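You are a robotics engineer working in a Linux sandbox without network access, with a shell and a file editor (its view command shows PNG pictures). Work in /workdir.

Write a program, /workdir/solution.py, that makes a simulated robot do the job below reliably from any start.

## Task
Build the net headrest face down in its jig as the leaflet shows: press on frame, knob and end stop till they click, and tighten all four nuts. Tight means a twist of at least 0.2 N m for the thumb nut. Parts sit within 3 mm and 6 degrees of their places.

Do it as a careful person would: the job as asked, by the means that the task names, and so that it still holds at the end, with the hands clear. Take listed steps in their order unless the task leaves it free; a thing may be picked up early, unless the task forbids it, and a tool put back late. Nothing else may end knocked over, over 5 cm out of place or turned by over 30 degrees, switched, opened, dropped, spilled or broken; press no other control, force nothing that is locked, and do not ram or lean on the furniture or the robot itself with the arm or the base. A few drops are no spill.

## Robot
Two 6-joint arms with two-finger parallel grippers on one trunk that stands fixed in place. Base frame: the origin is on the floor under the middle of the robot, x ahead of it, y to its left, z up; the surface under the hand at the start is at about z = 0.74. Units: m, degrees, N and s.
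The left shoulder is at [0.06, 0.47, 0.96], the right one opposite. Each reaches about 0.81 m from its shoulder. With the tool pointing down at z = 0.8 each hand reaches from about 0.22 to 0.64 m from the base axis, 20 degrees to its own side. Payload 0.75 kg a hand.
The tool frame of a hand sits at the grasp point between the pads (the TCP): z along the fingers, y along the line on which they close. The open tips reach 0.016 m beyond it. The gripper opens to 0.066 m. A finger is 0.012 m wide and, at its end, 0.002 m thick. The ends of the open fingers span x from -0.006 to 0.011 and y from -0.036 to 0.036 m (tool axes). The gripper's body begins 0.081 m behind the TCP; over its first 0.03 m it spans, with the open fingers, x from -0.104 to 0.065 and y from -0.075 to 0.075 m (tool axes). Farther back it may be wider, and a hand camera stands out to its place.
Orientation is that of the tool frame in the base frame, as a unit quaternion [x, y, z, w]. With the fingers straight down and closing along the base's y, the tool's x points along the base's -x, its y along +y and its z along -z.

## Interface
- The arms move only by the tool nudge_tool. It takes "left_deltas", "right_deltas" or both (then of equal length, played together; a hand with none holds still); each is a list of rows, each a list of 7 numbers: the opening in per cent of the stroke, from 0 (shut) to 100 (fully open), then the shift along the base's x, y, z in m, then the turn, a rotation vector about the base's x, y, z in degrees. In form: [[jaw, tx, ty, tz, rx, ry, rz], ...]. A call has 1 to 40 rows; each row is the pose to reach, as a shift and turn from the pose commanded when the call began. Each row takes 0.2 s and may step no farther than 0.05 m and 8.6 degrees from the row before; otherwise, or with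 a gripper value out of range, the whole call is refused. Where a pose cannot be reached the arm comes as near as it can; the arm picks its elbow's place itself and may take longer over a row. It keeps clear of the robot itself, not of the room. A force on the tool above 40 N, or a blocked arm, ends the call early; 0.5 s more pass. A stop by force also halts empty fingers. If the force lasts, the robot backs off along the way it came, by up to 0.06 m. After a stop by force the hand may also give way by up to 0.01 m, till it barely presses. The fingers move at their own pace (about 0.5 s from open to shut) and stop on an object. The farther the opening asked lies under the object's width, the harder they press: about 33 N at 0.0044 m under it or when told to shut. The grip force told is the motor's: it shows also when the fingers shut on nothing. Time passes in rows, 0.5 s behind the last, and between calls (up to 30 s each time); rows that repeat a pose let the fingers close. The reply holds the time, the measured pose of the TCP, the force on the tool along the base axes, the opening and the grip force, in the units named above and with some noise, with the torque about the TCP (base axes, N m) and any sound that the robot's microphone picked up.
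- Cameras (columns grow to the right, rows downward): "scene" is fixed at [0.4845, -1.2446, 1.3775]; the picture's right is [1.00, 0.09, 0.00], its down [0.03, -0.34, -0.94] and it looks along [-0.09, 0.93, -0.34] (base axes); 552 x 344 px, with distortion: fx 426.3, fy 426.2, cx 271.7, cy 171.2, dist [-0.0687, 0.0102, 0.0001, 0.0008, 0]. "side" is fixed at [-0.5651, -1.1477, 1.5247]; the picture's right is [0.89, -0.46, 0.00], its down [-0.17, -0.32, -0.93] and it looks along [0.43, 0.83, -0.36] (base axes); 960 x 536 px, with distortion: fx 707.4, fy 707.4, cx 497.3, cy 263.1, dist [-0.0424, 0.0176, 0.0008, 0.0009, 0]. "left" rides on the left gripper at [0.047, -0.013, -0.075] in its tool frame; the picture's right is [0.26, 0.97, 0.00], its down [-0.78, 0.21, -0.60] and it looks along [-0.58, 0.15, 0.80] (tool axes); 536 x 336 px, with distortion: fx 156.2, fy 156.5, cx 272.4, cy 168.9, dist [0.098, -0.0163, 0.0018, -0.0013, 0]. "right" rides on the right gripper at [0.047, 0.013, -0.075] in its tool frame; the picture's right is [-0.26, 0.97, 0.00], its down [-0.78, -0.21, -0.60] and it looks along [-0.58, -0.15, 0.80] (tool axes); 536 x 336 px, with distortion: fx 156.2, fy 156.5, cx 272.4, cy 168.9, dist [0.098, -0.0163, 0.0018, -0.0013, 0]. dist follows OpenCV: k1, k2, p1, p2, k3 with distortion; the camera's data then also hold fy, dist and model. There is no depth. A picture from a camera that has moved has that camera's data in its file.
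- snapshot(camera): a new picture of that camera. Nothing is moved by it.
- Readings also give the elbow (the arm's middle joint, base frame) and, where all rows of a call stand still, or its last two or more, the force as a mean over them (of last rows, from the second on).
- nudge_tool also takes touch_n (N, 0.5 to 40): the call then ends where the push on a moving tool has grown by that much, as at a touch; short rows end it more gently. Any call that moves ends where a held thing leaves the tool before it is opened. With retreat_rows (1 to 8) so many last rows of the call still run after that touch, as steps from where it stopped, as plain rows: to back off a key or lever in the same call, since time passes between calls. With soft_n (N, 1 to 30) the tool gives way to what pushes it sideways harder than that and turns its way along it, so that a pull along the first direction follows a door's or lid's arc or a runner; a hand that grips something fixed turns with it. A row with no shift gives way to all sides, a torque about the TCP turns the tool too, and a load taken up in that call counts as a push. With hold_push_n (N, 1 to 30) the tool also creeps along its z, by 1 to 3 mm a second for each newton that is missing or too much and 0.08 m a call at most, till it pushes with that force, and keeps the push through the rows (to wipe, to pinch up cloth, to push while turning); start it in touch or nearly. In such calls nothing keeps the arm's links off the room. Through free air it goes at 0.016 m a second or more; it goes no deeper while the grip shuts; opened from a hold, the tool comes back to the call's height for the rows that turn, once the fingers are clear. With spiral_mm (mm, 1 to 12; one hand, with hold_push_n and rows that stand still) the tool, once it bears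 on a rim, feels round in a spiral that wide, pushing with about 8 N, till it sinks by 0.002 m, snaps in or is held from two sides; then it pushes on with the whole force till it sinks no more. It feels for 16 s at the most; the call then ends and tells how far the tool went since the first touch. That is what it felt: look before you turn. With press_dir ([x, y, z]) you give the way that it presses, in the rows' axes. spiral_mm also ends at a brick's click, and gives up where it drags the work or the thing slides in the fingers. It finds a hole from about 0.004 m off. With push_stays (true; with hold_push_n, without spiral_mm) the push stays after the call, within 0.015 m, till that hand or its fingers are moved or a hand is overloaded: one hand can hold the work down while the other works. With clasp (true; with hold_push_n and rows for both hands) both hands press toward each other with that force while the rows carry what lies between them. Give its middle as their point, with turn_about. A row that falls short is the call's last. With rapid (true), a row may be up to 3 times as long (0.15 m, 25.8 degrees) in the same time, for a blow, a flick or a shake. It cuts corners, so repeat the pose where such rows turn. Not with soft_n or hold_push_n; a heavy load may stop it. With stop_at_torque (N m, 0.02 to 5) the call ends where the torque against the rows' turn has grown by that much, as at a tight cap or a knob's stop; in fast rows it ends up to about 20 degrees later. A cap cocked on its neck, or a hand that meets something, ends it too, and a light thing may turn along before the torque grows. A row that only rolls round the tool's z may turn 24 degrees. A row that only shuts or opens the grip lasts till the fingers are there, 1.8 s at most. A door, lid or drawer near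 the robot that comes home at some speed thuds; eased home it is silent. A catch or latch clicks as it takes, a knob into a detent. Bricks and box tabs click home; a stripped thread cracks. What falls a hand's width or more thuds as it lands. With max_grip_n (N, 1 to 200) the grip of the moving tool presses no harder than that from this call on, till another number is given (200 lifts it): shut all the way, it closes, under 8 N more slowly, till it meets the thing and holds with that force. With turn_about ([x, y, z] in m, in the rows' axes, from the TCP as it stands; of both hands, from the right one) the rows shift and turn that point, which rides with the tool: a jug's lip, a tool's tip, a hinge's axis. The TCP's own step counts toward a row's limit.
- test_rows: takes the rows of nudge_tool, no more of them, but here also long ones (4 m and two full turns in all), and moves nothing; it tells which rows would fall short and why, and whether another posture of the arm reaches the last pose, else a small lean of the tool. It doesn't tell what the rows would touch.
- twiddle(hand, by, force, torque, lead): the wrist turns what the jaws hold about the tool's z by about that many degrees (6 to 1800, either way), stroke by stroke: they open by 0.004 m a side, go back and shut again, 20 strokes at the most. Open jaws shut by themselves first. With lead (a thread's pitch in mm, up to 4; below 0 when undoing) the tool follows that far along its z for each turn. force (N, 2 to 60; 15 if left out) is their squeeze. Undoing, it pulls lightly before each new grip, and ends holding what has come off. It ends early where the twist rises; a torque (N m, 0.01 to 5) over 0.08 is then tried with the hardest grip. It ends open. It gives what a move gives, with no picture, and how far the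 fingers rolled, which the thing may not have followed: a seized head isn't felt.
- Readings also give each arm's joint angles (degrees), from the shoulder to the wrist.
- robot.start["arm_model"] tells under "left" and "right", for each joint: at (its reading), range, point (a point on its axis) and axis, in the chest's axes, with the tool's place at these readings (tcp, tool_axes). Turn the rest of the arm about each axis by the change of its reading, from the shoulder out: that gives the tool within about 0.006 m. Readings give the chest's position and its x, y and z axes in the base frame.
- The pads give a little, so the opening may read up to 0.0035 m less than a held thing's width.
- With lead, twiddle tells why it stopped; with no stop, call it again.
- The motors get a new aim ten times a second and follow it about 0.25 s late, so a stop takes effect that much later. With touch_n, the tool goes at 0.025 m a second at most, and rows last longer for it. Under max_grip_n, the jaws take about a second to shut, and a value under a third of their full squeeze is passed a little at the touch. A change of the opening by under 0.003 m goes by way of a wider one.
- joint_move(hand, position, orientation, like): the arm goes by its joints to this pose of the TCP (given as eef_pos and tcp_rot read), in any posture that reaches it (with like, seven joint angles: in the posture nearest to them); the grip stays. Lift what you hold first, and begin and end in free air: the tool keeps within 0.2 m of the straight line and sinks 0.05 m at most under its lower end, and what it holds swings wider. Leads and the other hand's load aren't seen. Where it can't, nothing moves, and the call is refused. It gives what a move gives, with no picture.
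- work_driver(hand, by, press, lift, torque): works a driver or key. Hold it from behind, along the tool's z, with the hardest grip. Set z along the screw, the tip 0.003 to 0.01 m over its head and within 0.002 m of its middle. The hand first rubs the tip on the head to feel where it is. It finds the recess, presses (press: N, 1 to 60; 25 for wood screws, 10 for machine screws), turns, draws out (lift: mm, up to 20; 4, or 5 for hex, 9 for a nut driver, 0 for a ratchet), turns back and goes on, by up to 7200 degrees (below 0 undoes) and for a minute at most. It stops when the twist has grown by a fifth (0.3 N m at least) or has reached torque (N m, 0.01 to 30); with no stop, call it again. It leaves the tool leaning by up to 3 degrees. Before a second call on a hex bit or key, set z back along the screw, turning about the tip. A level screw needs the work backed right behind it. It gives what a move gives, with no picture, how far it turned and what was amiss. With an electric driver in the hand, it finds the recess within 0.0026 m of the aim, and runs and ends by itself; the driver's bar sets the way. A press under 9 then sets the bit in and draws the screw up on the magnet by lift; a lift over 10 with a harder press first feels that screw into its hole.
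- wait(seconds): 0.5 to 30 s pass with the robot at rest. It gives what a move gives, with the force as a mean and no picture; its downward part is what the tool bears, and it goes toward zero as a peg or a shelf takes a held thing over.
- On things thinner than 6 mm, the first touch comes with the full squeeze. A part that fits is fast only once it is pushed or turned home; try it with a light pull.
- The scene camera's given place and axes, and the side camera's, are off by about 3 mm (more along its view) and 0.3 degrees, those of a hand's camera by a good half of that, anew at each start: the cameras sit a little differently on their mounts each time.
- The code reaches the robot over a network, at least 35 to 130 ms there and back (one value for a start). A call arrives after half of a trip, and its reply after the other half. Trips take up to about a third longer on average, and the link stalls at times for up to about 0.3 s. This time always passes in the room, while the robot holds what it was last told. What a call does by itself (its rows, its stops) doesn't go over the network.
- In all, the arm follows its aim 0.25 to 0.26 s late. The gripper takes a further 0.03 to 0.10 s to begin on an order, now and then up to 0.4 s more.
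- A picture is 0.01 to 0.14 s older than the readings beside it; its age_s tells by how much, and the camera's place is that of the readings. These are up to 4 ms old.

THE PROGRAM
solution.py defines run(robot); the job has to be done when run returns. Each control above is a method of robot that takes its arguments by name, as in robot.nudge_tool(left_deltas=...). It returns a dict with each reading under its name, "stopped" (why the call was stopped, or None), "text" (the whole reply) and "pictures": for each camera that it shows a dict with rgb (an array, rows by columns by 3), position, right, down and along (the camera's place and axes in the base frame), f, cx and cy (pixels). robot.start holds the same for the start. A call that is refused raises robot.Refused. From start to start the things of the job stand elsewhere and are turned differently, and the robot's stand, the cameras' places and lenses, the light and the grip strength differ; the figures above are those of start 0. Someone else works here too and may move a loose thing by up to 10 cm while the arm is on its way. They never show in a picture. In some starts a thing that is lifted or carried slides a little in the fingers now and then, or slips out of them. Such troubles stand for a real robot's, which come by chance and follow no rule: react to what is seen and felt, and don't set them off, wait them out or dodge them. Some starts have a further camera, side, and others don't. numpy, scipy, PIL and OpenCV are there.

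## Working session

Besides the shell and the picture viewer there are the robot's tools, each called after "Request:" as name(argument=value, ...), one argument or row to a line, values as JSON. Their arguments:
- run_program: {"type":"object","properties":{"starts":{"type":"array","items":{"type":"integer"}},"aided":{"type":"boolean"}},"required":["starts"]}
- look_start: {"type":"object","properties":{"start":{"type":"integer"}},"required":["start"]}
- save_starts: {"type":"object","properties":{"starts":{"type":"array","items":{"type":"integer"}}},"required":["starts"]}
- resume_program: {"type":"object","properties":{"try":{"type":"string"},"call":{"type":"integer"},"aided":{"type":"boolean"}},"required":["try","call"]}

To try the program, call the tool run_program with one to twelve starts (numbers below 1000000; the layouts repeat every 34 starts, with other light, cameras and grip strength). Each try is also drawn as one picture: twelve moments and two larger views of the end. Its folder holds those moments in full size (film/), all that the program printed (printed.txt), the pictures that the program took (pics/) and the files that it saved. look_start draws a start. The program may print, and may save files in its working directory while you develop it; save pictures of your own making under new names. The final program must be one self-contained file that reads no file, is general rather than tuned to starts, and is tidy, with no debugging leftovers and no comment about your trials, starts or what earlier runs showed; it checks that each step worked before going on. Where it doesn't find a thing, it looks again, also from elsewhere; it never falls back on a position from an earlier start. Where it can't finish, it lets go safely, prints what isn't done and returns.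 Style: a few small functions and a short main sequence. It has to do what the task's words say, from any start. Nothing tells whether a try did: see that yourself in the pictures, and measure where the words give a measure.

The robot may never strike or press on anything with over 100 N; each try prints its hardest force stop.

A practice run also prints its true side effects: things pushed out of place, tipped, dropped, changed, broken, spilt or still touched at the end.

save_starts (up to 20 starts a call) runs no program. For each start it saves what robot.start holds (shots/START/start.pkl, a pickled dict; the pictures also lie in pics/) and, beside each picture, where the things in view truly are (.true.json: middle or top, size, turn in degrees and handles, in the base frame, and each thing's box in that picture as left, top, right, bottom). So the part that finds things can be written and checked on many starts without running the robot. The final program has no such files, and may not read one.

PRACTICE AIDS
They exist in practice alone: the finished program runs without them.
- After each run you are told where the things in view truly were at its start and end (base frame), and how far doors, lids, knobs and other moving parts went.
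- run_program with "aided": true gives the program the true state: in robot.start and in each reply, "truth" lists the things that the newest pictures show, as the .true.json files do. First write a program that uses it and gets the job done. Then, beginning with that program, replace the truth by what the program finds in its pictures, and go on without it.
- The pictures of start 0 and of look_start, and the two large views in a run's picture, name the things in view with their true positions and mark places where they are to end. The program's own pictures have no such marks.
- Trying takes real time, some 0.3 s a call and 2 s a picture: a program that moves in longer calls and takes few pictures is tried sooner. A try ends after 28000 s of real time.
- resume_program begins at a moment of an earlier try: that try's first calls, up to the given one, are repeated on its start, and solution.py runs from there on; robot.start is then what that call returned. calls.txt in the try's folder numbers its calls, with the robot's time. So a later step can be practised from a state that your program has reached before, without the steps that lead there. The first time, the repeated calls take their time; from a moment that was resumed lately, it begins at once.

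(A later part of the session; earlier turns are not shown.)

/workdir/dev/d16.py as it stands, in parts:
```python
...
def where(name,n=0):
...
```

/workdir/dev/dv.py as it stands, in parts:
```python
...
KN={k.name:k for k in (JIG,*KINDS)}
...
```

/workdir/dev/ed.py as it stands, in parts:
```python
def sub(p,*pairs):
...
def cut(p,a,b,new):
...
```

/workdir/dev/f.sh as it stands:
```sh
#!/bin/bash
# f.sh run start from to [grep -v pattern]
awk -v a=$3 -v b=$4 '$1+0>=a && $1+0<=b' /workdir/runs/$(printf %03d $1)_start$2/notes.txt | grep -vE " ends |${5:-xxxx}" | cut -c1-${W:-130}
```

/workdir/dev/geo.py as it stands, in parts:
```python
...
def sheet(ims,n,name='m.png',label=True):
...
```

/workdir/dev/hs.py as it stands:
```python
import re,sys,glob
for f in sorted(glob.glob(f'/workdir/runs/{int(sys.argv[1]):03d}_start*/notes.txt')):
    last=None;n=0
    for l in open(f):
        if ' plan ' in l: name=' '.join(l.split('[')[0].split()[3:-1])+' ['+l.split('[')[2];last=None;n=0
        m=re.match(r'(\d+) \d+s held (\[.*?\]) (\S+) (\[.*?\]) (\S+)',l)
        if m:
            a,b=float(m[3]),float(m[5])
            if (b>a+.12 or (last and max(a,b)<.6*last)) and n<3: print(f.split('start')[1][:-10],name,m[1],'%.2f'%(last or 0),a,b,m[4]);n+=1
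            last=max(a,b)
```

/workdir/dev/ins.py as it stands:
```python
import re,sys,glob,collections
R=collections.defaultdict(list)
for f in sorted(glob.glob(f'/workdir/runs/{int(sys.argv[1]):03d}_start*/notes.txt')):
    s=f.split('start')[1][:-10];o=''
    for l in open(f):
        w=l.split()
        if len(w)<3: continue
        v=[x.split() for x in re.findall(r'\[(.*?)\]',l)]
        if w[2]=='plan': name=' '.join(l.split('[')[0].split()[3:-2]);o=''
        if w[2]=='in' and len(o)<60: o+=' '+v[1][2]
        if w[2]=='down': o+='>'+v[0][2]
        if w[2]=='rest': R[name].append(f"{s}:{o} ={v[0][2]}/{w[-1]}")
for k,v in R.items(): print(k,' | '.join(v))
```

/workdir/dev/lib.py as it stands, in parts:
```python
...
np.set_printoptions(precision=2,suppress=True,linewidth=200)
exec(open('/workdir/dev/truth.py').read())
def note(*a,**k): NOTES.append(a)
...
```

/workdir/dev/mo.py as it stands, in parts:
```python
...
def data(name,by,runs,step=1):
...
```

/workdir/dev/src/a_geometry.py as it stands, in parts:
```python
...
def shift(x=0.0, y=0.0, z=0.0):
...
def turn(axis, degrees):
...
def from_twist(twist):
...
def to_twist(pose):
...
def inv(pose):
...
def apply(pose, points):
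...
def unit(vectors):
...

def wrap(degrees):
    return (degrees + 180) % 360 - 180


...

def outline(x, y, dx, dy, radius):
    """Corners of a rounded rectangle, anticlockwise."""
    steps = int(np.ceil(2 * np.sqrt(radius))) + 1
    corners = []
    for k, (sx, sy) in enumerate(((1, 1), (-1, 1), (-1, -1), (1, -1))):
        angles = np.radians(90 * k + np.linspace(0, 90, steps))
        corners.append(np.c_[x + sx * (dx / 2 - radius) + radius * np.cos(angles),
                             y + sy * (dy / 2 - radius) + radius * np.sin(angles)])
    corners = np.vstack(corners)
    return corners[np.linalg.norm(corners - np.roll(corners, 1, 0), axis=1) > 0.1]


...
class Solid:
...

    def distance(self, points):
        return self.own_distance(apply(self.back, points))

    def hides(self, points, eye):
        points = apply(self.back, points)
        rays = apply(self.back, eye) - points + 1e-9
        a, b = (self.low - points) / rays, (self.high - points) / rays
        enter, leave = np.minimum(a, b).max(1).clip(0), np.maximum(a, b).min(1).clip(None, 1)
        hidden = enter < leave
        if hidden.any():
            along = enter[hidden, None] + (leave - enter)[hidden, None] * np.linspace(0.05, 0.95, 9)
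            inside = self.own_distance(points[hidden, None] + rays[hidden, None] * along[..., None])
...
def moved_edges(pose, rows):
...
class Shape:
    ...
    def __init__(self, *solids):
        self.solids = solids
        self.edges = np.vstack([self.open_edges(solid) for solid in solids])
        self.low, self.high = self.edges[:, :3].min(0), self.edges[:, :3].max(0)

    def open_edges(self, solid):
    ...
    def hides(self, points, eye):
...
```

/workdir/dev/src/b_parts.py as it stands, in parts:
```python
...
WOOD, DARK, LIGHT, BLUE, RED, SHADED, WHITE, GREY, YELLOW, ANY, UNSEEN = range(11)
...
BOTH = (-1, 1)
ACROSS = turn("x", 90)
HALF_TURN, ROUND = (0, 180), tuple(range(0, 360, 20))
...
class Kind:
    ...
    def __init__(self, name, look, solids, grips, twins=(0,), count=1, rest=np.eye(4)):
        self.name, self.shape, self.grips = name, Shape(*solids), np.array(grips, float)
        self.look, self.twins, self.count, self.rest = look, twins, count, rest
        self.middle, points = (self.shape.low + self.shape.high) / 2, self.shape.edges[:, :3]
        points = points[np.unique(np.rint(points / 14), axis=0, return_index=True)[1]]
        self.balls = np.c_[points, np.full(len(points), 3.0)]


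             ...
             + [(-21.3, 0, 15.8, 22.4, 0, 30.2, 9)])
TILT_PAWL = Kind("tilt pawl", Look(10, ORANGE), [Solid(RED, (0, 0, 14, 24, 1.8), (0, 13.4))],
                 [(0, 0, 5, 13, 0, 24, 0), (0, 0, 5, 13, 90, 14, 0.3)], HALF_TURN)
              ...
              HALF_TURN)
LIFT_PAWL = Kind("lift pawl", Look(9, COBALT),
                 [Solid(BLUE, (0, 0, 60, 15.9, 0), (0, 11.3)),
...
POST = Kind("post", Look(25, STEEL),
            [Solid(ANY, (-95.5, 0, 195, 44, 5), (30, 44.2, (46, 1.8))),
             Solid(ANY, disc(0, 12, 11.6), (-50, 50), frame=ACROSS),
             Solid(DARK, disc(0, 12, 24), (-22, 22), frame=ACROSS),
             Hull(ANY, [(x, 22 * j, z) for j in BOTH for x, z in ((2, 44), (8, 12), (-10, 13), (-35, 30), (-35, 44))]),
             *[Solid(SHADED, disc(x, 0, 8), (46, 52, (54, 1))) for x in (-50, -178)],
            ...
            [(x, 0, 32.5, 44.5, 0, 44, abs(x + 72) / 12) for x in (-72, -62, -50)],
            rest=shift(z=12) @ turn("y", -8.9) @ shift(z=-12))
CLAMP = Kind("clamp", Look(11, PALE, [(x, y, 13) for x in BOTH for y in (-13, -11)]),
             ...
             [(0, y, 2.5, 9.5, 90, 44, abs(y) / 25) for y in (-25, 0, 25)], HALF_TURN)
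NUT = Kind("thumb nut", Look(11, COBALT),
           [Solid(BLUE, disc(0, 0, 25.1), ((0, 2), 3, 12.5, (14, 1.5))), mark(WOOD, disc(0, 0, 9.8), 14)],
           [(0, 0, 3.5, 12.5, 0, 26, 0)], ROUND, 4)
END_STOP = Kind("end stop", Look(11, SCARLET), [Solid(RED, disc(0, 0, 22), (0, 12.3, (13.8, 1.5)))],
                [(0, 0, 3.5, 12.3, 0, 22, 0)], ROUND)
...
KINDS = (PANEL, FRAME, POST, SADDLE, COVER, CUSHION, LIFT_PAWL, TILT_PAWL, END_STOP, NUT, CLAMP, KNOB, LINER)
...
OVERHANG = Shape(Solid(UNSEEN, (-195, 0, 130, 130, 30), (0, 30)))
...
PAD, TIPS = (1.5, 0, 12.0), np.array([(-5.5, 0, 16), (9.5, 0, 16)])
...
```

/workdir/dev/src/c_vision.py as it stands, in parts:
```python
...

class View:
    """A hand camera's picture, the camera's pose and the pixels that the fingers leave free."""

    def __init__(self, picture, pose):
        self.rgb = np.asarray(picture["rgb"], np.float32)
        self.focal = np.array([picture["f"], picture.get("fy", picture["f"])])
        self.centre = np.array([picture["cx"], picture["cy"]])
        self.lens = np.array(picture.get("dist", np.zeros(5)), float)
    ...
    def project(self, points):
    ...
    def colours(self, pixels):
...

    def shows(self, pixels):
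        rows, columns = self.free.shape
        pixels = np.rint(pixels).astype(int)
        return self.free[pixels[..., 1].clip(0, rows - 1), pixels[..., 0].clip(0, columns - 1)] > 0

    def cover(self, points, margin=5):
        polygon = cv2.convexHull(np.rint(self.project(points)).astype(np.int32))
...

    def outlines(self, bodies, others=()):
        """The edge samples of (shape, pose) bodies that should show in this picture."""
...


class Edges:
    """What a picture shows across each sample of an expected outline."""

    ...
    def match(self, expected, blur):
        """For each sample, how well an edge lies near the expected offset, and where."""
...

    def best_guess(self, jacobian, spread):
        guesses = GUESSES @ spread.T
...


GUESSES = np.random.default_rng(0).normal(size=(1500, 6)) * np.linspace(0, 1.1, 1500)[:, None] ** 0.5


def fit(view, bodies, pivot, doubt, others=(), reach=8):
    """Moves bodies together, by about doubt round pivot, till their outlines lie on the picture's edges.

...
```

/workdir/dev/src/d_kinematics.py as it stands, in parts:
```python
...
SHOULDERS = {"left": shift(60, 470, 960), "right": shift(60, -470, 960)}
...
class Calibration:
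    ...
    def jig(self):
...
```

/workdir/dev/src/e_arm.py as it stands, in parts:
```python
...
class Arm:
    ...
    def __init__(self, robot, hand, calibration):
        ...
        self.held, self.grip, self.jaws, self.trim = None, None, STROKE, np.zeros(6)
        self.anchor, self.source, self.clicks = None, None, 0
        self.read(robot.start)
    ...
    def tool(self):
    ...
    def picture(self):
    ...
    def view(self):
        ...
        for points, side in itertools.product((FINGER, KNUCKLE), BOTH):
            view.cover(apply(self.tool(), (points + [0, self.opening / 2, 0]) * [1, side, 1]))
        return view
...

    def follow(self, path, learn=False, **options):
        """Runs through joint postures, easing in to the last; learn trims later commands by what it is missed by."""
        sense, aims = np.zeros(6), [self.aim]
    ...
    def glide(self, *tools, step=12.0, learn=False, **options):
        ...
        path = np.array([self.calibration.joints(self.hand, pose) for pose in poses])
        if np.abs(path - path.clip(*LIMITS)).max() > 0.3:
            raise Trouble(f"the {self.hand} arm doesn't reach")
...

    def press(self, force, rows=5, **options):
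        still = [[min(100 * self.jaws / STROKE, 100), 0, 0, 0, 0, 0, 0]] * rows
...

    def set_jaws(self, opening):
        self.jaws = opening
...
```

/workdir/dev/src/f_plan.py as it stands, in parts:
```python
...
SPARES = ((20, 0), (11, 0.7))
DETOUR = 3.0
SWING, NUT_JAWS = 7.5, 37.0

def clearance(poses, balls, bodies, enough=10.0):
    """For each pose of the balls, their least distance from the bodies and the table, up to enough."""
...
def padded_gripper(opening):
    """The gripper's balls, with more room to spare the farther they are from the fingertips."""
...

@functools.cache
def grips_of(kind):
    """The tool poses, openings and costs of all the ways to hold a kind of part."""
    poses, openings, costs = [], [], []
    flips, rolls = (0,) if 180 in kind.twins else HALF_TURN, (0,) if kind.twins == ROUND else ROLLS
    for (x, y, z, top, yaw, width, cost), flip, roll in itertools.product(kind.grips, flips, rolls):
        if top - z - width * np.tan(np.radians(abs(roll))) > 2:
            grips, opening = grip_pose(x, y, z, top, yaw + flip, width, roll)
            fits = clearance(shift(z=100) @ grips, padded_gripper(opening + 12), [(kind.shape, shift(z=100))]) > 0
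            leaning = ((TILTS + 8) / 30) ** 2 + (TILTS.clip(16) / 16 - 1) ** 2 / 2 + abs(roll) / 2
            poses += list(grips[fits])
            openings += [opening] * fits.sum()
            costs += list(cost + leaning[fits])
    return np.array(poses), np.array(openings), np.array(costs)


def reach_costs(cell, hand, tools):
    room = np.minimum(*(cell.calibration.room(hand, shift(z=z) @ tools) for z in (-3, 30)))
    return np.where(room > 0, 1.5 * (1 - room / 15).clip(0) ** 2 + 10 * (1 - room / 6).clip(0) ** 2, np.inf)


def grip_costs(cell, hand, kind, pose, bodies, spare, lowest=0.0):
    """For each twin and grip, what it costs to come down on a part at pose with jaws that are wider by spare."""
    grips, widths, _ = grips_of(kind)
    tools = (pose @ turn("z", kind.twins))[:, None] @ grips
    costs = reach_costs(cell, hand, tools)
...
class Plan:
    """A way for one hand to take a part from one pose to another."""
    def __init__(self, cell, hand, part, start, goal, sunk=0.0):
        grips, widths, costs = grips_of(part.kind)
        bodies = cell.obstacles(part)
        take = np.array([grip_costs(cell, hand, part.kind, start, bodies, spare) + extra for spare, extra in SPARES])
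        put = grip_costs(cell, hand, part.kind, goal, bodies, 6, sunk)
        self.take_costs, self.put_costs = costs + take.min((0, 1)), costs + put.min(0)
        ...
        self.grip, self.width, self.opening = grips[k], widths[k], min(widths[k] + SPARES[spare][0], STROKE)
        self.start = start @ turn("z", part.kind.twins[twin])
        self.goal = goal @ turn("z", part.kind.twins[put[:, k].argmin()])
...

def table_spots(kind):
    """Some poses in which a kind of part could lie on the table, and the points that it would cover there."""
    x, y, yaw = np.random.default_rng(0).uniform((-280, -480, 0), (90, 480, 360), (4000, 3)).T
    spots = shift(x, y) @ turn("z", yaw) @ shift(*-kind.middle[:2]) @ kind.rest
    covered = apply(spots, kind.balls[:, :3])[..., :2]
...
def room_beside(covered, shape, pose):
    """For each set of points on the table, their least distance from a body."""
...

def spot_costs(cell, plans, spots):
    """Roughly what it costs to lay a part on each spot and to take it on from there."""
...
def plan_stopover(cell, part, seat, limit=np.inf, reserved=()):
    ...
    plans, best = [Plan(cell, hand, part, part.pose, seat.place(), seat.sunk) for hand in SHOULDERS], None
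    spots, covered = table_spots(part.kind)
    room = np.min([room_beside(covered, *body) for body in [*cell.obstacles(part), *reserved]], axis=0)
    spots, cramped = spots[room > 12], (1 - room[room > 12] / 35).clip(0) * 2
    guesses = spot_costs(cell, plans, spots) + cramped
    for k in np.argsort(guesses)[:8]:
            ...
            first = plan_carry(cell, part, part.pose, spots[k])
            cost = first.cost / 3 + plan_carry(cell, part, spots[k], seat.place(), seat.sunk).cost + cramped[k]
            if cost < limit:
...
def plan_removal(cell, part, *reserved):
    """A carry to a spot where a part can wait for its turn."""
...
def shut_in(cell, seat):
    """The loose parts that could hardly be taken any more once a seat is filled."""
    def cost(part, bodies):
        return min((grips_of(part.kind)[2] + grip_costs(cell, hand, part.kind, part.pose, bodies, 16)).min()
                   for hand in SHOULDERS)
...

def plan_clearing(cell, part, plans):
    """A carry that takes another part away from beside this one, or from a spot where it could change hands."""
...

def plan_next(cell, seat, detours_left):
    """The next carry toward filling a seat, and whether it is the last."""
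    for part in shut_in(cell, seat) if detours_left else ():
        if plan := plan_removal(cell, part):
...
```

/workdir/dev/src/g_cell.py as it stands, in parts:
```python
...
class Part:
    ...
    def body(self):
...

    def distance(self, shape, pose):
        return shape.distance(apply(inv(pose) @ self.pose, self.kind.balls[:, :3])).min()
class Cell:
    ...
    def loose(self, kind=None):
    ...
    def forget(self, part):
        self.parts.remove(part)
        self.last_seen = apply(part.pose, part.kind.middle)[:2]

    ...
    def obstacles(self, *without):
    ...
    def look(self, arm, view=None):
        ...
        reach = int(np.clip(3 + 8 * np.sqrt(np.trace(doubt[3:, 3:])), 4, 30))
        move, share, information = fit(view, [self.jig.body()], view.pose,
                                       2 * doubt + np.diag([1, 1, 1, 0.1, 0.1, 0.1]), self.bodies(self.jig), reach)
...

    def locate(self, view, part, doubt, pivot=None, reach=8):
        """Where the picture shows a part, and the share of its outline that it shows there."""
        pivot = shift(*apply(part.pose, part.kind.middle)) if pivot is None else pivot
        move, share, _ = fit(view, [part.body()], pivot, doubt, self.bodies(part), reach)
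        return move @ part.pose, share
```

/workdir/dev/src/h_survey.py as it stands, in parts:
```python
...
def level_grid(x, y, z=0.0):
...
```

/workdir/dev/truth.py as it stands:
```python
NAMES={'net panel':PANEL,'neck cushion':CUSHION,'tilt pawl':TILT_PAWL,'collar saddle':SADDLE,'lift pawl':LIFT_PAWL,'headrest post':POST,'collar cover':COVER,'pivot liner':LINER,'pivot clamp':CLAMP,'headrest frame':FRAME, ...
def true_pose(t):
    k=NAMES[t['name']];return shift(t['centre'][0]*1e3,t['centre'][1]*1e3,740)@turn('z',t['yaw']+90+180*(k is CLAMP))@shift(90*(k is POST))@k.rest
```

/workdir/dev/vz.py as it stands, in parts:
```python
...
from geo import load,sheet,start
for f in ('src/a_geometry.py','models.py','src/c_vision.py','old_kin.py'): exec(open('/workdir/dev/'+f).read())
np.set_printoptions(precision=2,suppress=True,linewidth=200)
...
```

View /workdir/dev/m.png

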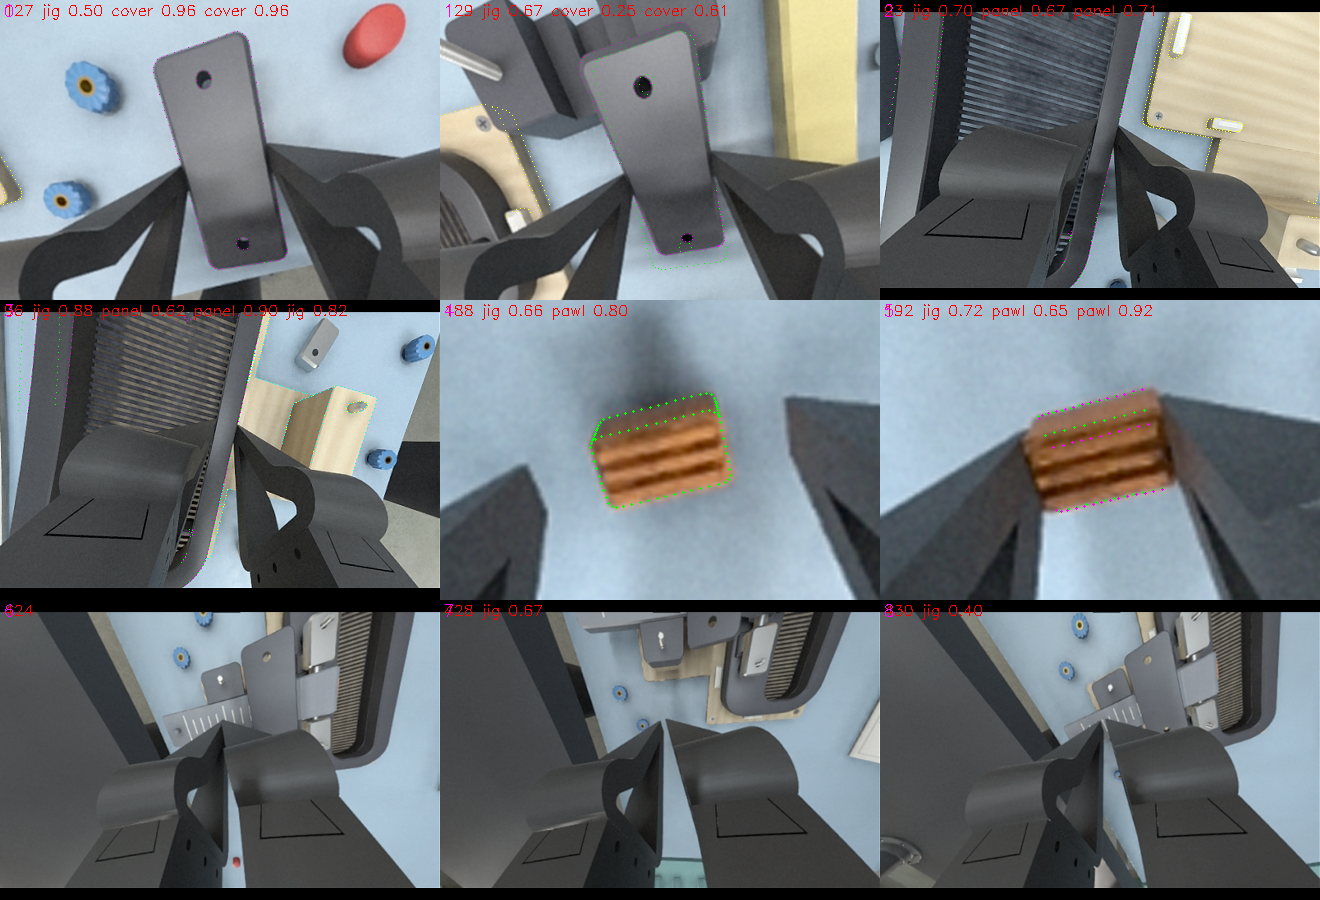

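```bash
cd /workdir/dev
cat > q.py <<'E'
from mo import *
o=[]
for name in ('tilt pawl','lift pawl','thumb nut','end stop','knob','cover'):
  D=data(name,['pick_up'],[(23,60),(23,63),(23,42)],1);k=KN[name];h=k.shape.high
  for v,f,s in D[2::3][:2]:
    p=f['move']@f['bodies'][0][1];r=max(h[:2])+4;g=level_grid(np.linspace(-r,r,220),np.linspace(-r,r,220),h[2])
    im=v.colours(v.project(apply(p,g))).astype('u1');cv2.putText(im,'%.1f'%r,(150,15),0,.5,(255,0,0));o.append(im)
sheet(o,6)
E
python q.py
```

```text
(no output)
```

View /workdir/dev/m.png

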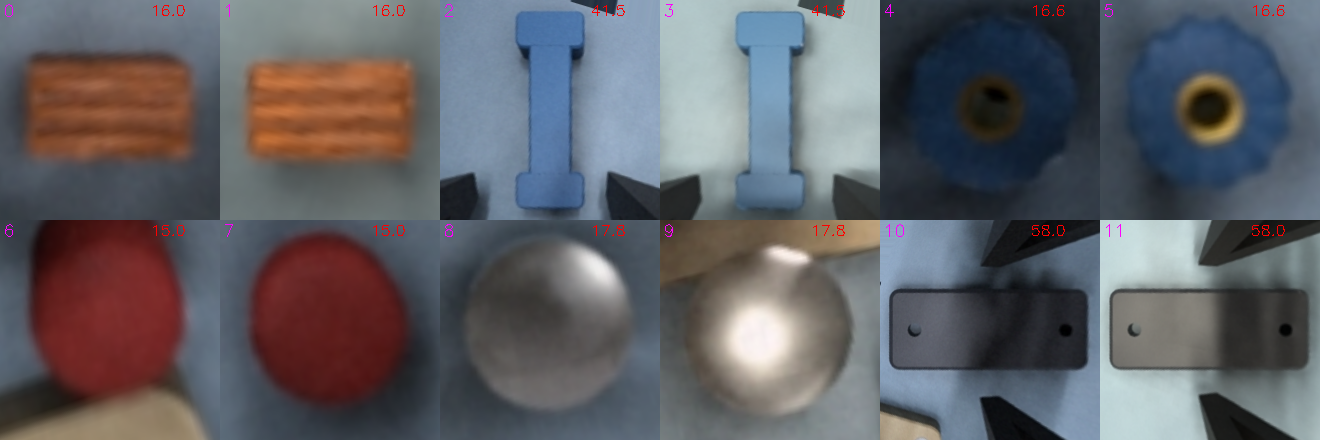

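```bash
cd /workdir/dev; cp -r src src_023; python - <<'E'
from ed import *
# geometry
sub('src/a_geometry.py',("""    def distance(self, points):
        return np.min([solid.distance(points) for solid in self.solids], axis=0)
""","""    def distance(self, points):
        return np.min([solid.distance(points) for solid in self.solids], axis=0)

    @functools.cached_property
    def skin(self):
        \"\"\"Points spread evenly over the surface, and their normals.\"\"\"
        points = np.random.default_rng(0).uniform(self.low - 1, self.high + 1, (30000, 3))
        points = points[np.abs(self.distance(points) - 0.4) < 0.3]
        normals = unit(np.transpose([self.distance(points + 0.01 * axis) - self.distance(points) for axis in np.eye(3)]))
        return points - normals * self.distance(points)[:, None], normals
"""),("""        self.edges = np.vstack([self.open_edges(solid) for solid in solids])
""","""        self.pieces = [self.open_edges(solid) for solid in solids]
        self.edges = np.vstack(self.pieces)
"""),("def wrap(degrees):\n    return (degrees + 180) % 360 - 180\n","def tilt_of(pose):\n    return np.degrees(np.arccos(np.clip(pose[..., 2, 2], -1, 1)))\n"))
open('lib.py','a').write("def wrap(d): return (d+180)%360-180\n")
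# multi-view fit
cut('src/c_vision.py','    def best_guess','GUESSES = np','''    def rate(self, jacobian, twists):
        """How much of the outline would lie on edges after each twist."""
        response = cv2.GaussianBlur(self.strength, (11, 1), 1 + self.reach / 12) * (2.5 + self.reach / 5)
        response = np.pad(np.minimum(response, 1), ((0, 0), (1, 1)))
        some = slice(None, None, 1 + len(response) // 300)
        index = (jacobian[some] @ twists.T + self.reach + 1.5).clip(0, 2 * self.reach + 2).astype(int)
        return self.weight[some] @ np.take_along_axis(response[some], index, 1) / self.weight[some].sum()


''')
cut('src/c_vision.py','def fit(',None,'''def fit(views, body, pivot, doubt, others=(), reach=8):
    """Moves a body, by about doubt round pivot, till its outlines lie on the pictures' edges.

    Returns the move, the share of the outlines that was found, and the information gained at pivot.
    """
    doubt = np.diag(np.square(doubt)) if np.ndim(doubt) == 1 else doubt
    prior, twist, move = inv(doubt), np.zeros(6), np.eye(4)
    for stage, blurs in enumerate(((1 + reach / 6,) * 3 + (1.5, 1.5), (1.5, 1.2, 1, 0.8), (0.8, 0.7, 0.7))):
        outlines = [(view, view.outline(body[0], move @ body[1], others)) for view in views]
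        seen = [Edges(view, rows, (reach, min(reach, 5), 3)[stage]) for view, rows in outlines if len(rows) > 5]
        if not seen:
            return np.eye(4), 0.0, np.zeros((6, 6))
        jacobians, step = [edges.jacobian(move @ pivot) for edges in seen], np.zeros(6)
        if not stage:
            twists = GUESSES @ np.linalg.cholesky(doubt).T
            rates = np.mean([edges.rate(jacobian, twists) for edges, jacobian in zip(seen, jacobians)], axis=0)
            step = twists[np.argmax(rates - 0.004 * (GUESSES ** 2).sum(1))]
        jacobian, lengths = np.vstack(jacobians), np.hstack([edges.weight for edges in seen])
        for blur in blurs:
            found, offset = np.hstack([edges.match(each @ step, blur) for edges, each in zip(seen, jacobians)])
            weight = lengths * found / (found + 0.2) / blur ** 2
            weight /= 1 + weight.sum() / 300
            information = jacobian.T @ (jacobian * weight[:, None])
            step = np.linalg.solve(information + prior, jacobian.T @ (weight * offset) - prior @ twist)
        twist = to_twist(from_twist(twist) @ from_twist(step))
        move = pivot @ from_twist(twist) @ inv(pivot)
    return move, np.average(np.minimum(found, 1), weights=lengths + 1e-9), information


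''')
cut('src/c_vision.py','    def outlines','class Edges','''    def outline(self, shape, pose, others=()):
        """The samples of a body's edges that should show in this picture."""
        eye, edges = self.pose[:3, 3], shape.edges.copy()
        rays = unit(apply(inv(pose), eye) - edges[:, :3])
        first, second = (rays * edges[:, 6:9]).sum(1), (rays * edges[:, 9:12]).sum(1)
        lighter = (edges[:, 6:9] - edges[:, 9:12]) @ pose[2, :3]
        crease = (first > 0.15) & (second > 0.15) & (np.abs(lighter) > 0.55)
        edges[crease & (lighter > 0), 6:9] *= -1
        edges[crease & (lighter < 0), 9:12] *= -1
        edges[crease, 13] = LIGHT
        edges[first < 0, 6:12] = np.roll(edges[first < 0, 6:12], 3, axis=1)
        rows = moved_edges(pose, edges[((first * second < 0) | crease) & (shape.edges[:, 13] != UNSEEN)])
        rows = rows[self.shows(self.project(rows[:, :3]))]
        for other, place in [(shape, pose), *others]:
            back = inv(place)
            rows = rows[~other.hides(apply(back, rows[:, :3]), apply(back, eye))]
        return rows


''')
cut('src/c_vision.py','    def cover(','    def outline','''    def region(self, points, margin=5):
        """The pixels within the convex hull of some points."""
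        polygon = cv2.convexHull(np.rint(self.project(points)).astype(np.int32))
        return cv2.polylines(cv2.fillConvexPoly(np.zeros_like(self.free), polygon, 1), [polygon], True, 1, margin) > 0

''')
cut('src/c_vision.py','    def shows(','    def region','''    def shows(self, pixels):
        return values_at(self.free, pixels) > 0

''')
sub('src/c_vision.py',("class View:",'''def values_at(image, pixels):
    pixels = np.rint(pixels).astype(int)
    return image[pixels[..., 1].clip(0, image.shape[0] - 1), pixels[..., 0].clip(0, image.shape[1] - 1)]


class View:'''))
sub('src/e_arm.py',("view.cover(apply(self.tool(), (points + [0, self.opening / 2, 0]) * [1, side, 1]))","view.free[view.region(apply(self.tool(), (points + [0, self.opening / 2, 0]) * [1, side, 1]))] = 0"),
("self.anchor, self.source, self.clicks = None, None, 0","self.anchor, self.clicks = None, 0"))
cut('src/e_arm.py','    def press(','    def set_jaws','')
sub('src/e_arm.py',("learn=False, **options):\n        \"\"\"Moves the tool along straight lines, by step in each row.","learn=False, short=0.3, **options):\n        \"\"\"Moves the tool along straight lines, by step in each row, unless a joint would fall short by much."),(".max() > 0.3:",".max() > short:"))
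sub('src/g_cell.py',("fit(view, [self.jig.body()], view.pose,","fit([view], self.jig.body(), view.pose,"),("def locate(self, view,","def locate(self, views,"),("Where the picture shows a part, and the share of its outline that it shows there","Where the pictures show a part, and the share of its outline that they show there"),("fit(view, [part.body()],","fit(views, part.body(),"),
("    def distance(self, shape, pose):",'''    def middle(self):
        return apply(self.pose, self.kind.middle)

    def fallen(self):
        """Whether the part lies otherwise than flat and right way up on the table."""
        return np.abs(self.pose[2] - self.kind.rest[2]).max() > 1e-3

    def distance(self, shape, pose):'''),("apply(part.pose, part.kind.middle)","part.middle()"))
sub('src/b_parts.py',("""        self.balls = np.c_[points, np.full(len(points), 3.0)]
""","""        self.balls, self.size = np.c_[points, np.full(len(points), 3.0)], self.shape.high - self.shape.low

    def laid(self, turned):
        \"\"\"The pose of the part, so turned, on the table with its middle over the origin.\"\"\"
        lowest = apply(turned, self.shape.edges[:, :3])[:, 2].min()
        return shift(*-apply(turned, self.middle)[:2], -lowest) @ turned
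"""),("self.look, self.twins, self.count, self.rest = look, twins, count, rest","self.look, self.twins, self.count = look, twins, count"),
("self.shape.high - self.shape.low\n","self.shape.high - self.shape.low\n        self.rest = self.laid(rest)\n"),("rest=shift(z=12) @ turn(\"y\", -8.9) @ shift(z=-12))","rest=turn(\"y\", -8.9))"))
sub('truth.py',("@k.rest","@(shift(z=12)@turn('y',-8.9)@shift(z=-12) if k is POST else np.eye(4))"),("    k=NAMES[t['name']];return shift(","    k=NAMES[t['name']];return levelled(k,k.rest,_tp(t,k))\ndef _tp(t,k):\n    return shift("))

# planning
sub('src/f_plan.py',("def reach_costs(",'''@functools.cache
def side_grips_of(kind):
    """The same for grips from all sides, for a part that has fallen over."""
    poses, openings, costs = [], [], []
    length = kind.size * (kind.size == kind.size.max()) * (kind.size > 60)
    closings = [np.eye(4), ACROSS] + [turn("z", 90)] * (kind.twins != ROUND)
    for closing, angle, flip, back, share in itertools.product(
            closings, range(0, 360, 15), (0,) if 180 in kind.twins else HALF_TURN, (-2, 2.5, 5.5),
            (-0.3, 0, 0.3) if length.any() else (0,)):
        pose = (shift(*kind.middle + share * length) @ closing @ turn("y", angle) @ turn("z", flip)
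                @ inv(shift(*PAD) @ shift(z=back)))
        x, y, z = (apply(inv(pose), kind.shape.skin[0]) - TIPS.mean(0)).T
        y = y[(z < -0.5) & (np.abs(x) < 7.5 - 0.3 * z)]
        if len(y) > 9 and np.ptp(y) < 48:
            pose = pose @ shift(y=(y.max() + y.min()) / 2)
            if clearance(shift(z=300) @ pose, padded_gripper(np.ptp(y) + 12), [(kind.shape, shift(z=300))]) > 0:
                poses.append(pose)
                openings.append(round(np.ptp(y)))
                costs.append(((back + 2) / 5) ** 2 + 8 * abs(share))
    return np.array(poses), np.array(openings), np.array(costs)


def reach_costs('''),("""    return np.where(room > 0, 1.5""","""    return np.where(room > 0, (tilt_of(-tools) / 60) ** 4 + 1.5"""),
("def grip_costs(cell, hand, kind, pose, bodies, spare, lowest=0.0):","def grip_costs(cell, hand, kind, ways, pose, bodies, spare, lowest=0.0):"),("    grips, widths, _ = grips_of(kind)\n","    grips, widths, _ = ways(kind)\n"),
("        grips, widths, costs = grips_of(part.kind)\n        bodies = cell.obstacles(part)\n        take = np.array([grip_costs(cell, hand, part.kind, start, bodies, spare) + extra for spare, extra in SPARES])\n        put = grip_costs(cell, hand, part.kind, goal, bodies, 6, sunk)",
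"        kind, ways = part.kind, grips_of if max(tilt_of(start), tilt_of(goal)) < TIPPED else side_grips_of\n        (grips, widths, costs), bodies = ways(kind), cell.obstacles(part)\n        take = np.array([grip_costs(cell, hand, kind, ways, start, bodies, spare) + extra for spare, extra in SPARES])\n        put = grip_costs(cell, hand, kind, ways, goal, bodies, 6, sunk)"),
("part.kind.twins[","kind.twins["),("grip_costs(cell, hand, part.kind, part.pose, bodies, 16)","grip_costs(cell, hand, part.kind, grips_of, part.pose, bodies, 16)"),
("DETOUR = 3.0\n",'DETOUR, TIPPED = 4.0, 40.0\nSIDES = [turn(axis, 90 * j) for axis in "xy" for j in BOTH]\n'),
("def table_spots(kind):\n    \"\"\"Some poses in which a kind of part could lie on the table,","def table_spots(kind, rest):\n    \"\"\"Some poses in which a kind of part could rest on the table,"),("@ shift(*-kind.middle[:2]) @ kind.rest","@ rest"),("table_spots(part.kind)","table_spots(part.kind, part.kind.rest)"),
("def spot_costs(",'''def free_spots(cell, part, rest, reserved=()):
    """Poses in which a part could rest clear of everything, and what their lack of room costs."""
    spots, covered = table_spots(part.kind, rest)
    room = np.min([room_beside(covered, *body) for body in [*cell.obstacles(part), *reserved]], axis=0)
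    return spots[room > 12], (1 - room[room > 12] / 35).clip(0) * 2 + (-230 - spots[room > 12, 0, 3]).clip(0) / 40


def spot_costs('''),
("def plan_next(",'''def plan_righting(cell, part):
    """A carry that lays a fallen part in the open, as nearly right way up as one hand can turn it."""
    kind, options = part.kind, []
    rests = [(kind.rest, 0)]
    if tilt_of(part.pose) > TIPPED:
        rests += [(kind.laid(side), 10 + abs(side[2, :3] @ kind.size) / 15) for side in SIDES]
        rests += [(kind.laid(turn("x", 180)), 35)]
    for rest, extra in rests:
        if extra < min((cost for cost, _ in options), default=np.inf):
            spots, costs = free_spots(cell, part, rest, [(OVERHANG, np.eye(4))])
            for hand in SHOULDERS:
                away = (cell.calibration.jig() @ spots - SHOULDERS[hand])[:, :2, 3]
                remote = 2 * costs + ((np.linalg.norm(away, axis=1) - 390) / 70) ** 2
                for k in np.argsort(remote)[:6]:
                    plan = Plan(cell, hand, part, part.pose, spots[k])
                    options.append((plan.cost + remote[k] + extra, plan))
                    if np.isinf(plan.take_costs).all():
                        break
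    cost, plan = min(options, key=lambda option: option[0])
    return plan if cost < np.inf else None


def plan_laying(cell, arm):
    """A spot nearby where the hand can lay its part down, the way it holds it."""
    part = arm.held
    rests = [part.kind.rest, *(part.kind.laid(side) for side in (*SIDES, turn("x", 180)))]
    spots, costs = free_spots(cell, part, max(rests, key=lambda rest: rest[2, :3] @ part.pose[2, :3]))
    costs += reach_costs(cell, arm.hand, spots @ arm.grip) + np.linalg.norm((spots - part.pose)[:, :2, 3], axis=1) / 150
    some = np.argsort(costs)[:200]
    gaps = clearance(spots[some] @ arm.grip, padded_gripper(arm.opening + 10), cell.obstacles(part))
    return spots[some[np.argmin(costs[some] - gaps)]]


def plan_next('''),
("""    for part in shut_in(cell, seat) if""","""    for part in filter(Part.fallen, cell.loose()):
        if plan := plan_righting(cell, part) or plan_room(cell, part, part.pose, 60):
            return plan, False
    for part in shut_in(cell, seat) if"""),
("first.cost / 3 +","max(first.cost / 3, first.cost - 6) +"))
cut('src/f_plan.py',"    spots, covered = table_spots(part.kind, part.kind.rest)\n    room","    guesses = spot_costs","    spots, cramped = free_spots(cell, part, part.kind.rest, reserved)\n")
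cut('src/f_plan.py',"def plan_clearing","def plan_righting",'''def plan_room(cell, part, spot, needed):
    """A carry that takes away the nearest of the other parts within the needed distance of this one at a spot."""
    gaps = {other: other.distance(part.kind.shape, spot) for other in cell.loose() if other is not part}
    moves = (plan_removal(cell, other, (part.kind.shape, spot))
             for other in sorted(gaps, key=gaps.get) if gaps[other] < needed)
    return next(filter(None, moves), None)


def plan_clearing(cell, part, plans):
    """A carry that makes room to grip a part, or else at a spot where it could change hands."""
    if np.isinf([plan.take_costs for plan in plans]).all():
        return plan_room(cell, part, part.pose, 120)
    spots, covered = table_spots(part.kind, part.kind.rest)
    free = np.min([room_beside(covered, *body) for body in cell.obstacles(*cell.loose())], axis=0) > 15
    crowd = sum(room_beside(covered[free], *other.body()) < 20 for other in cell.loose() if other is not part)
    return plan_room(cell, part, spots[free][np.argmin(spot_costs(cell, plans, spots[free]) + DETOUR * crowd)], 20)


''')
E
python - <<'E'
from lib import *
for k in KINDS:
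    t=time.time();g,w,c=side_grips_of(k);print(k.name,len(k.shape.skin[0]),len(g),collections.Counter(w.tolist()).most_common(5),len(set(w)),'%.1f'%(time.time()-t),k.rest[:3,3])
E
```

```text
net panel 1805 216 [(17, 175), (23, 19), (21, 18), (20, 4)] 4 0.6 [0.  0.  0.5]
frame 593 195 [(15, 95), (14, 70), (23, 16), (32, 10), (28, 2)] 7 0.5 [0. 0. 0.]
post 475 501 [(44, 185), (16, 98), (46, 53), (24, 38), (17, 32)] 20 0.9 [93.59  0.    0.22]
saddle 1262 254 [(44, 180), (36, 52), (21, 8), (20, 5), (45, 3)] 11 0.4 [0. 0. 0.]
cover 3150 422 [(45, 152), (13, 139), (12, 71), (44, 60)] 4 0.4 [0. 0. 0.]
cushion 2497 367 [(28, 120), (23, 104), (22, 80), (29, 63)] 4 0.4 [0. 0. 0.]
lift pawl 3560 432 [(12, 216), (27, 119), (26, 57), (17, 26), (25, 6)] 9 0.4 [0. 0. 0.]
tilt pawl 4992 216 [(15, 120), (25, 72), (14, 24)] 3 0.2 [0. 0. 0.]
end stop 3506 144 [(15, 72), (23, 38), (22, 34)] 3 0.1 [0. 0. 0.]
thumb nut 2986 144 [(25, 72), (15, 72)] 2 0.1 [0. 0. 0.]
clamp 3640 432 [(14, 144), (46, 96), (27, 87), (26, 57), (45, 48)] 5 0.5 [0. 0. 0.]
knob 2125 144 [(29, 72), (28, 46), (20, 13), (27, 6), (26, 3)] 8 0.1 [0. 0. 0.]
liner 4656 216 [(17, 144), (25, 72)] 2 0.3 [ 0. -0.  0.]
```

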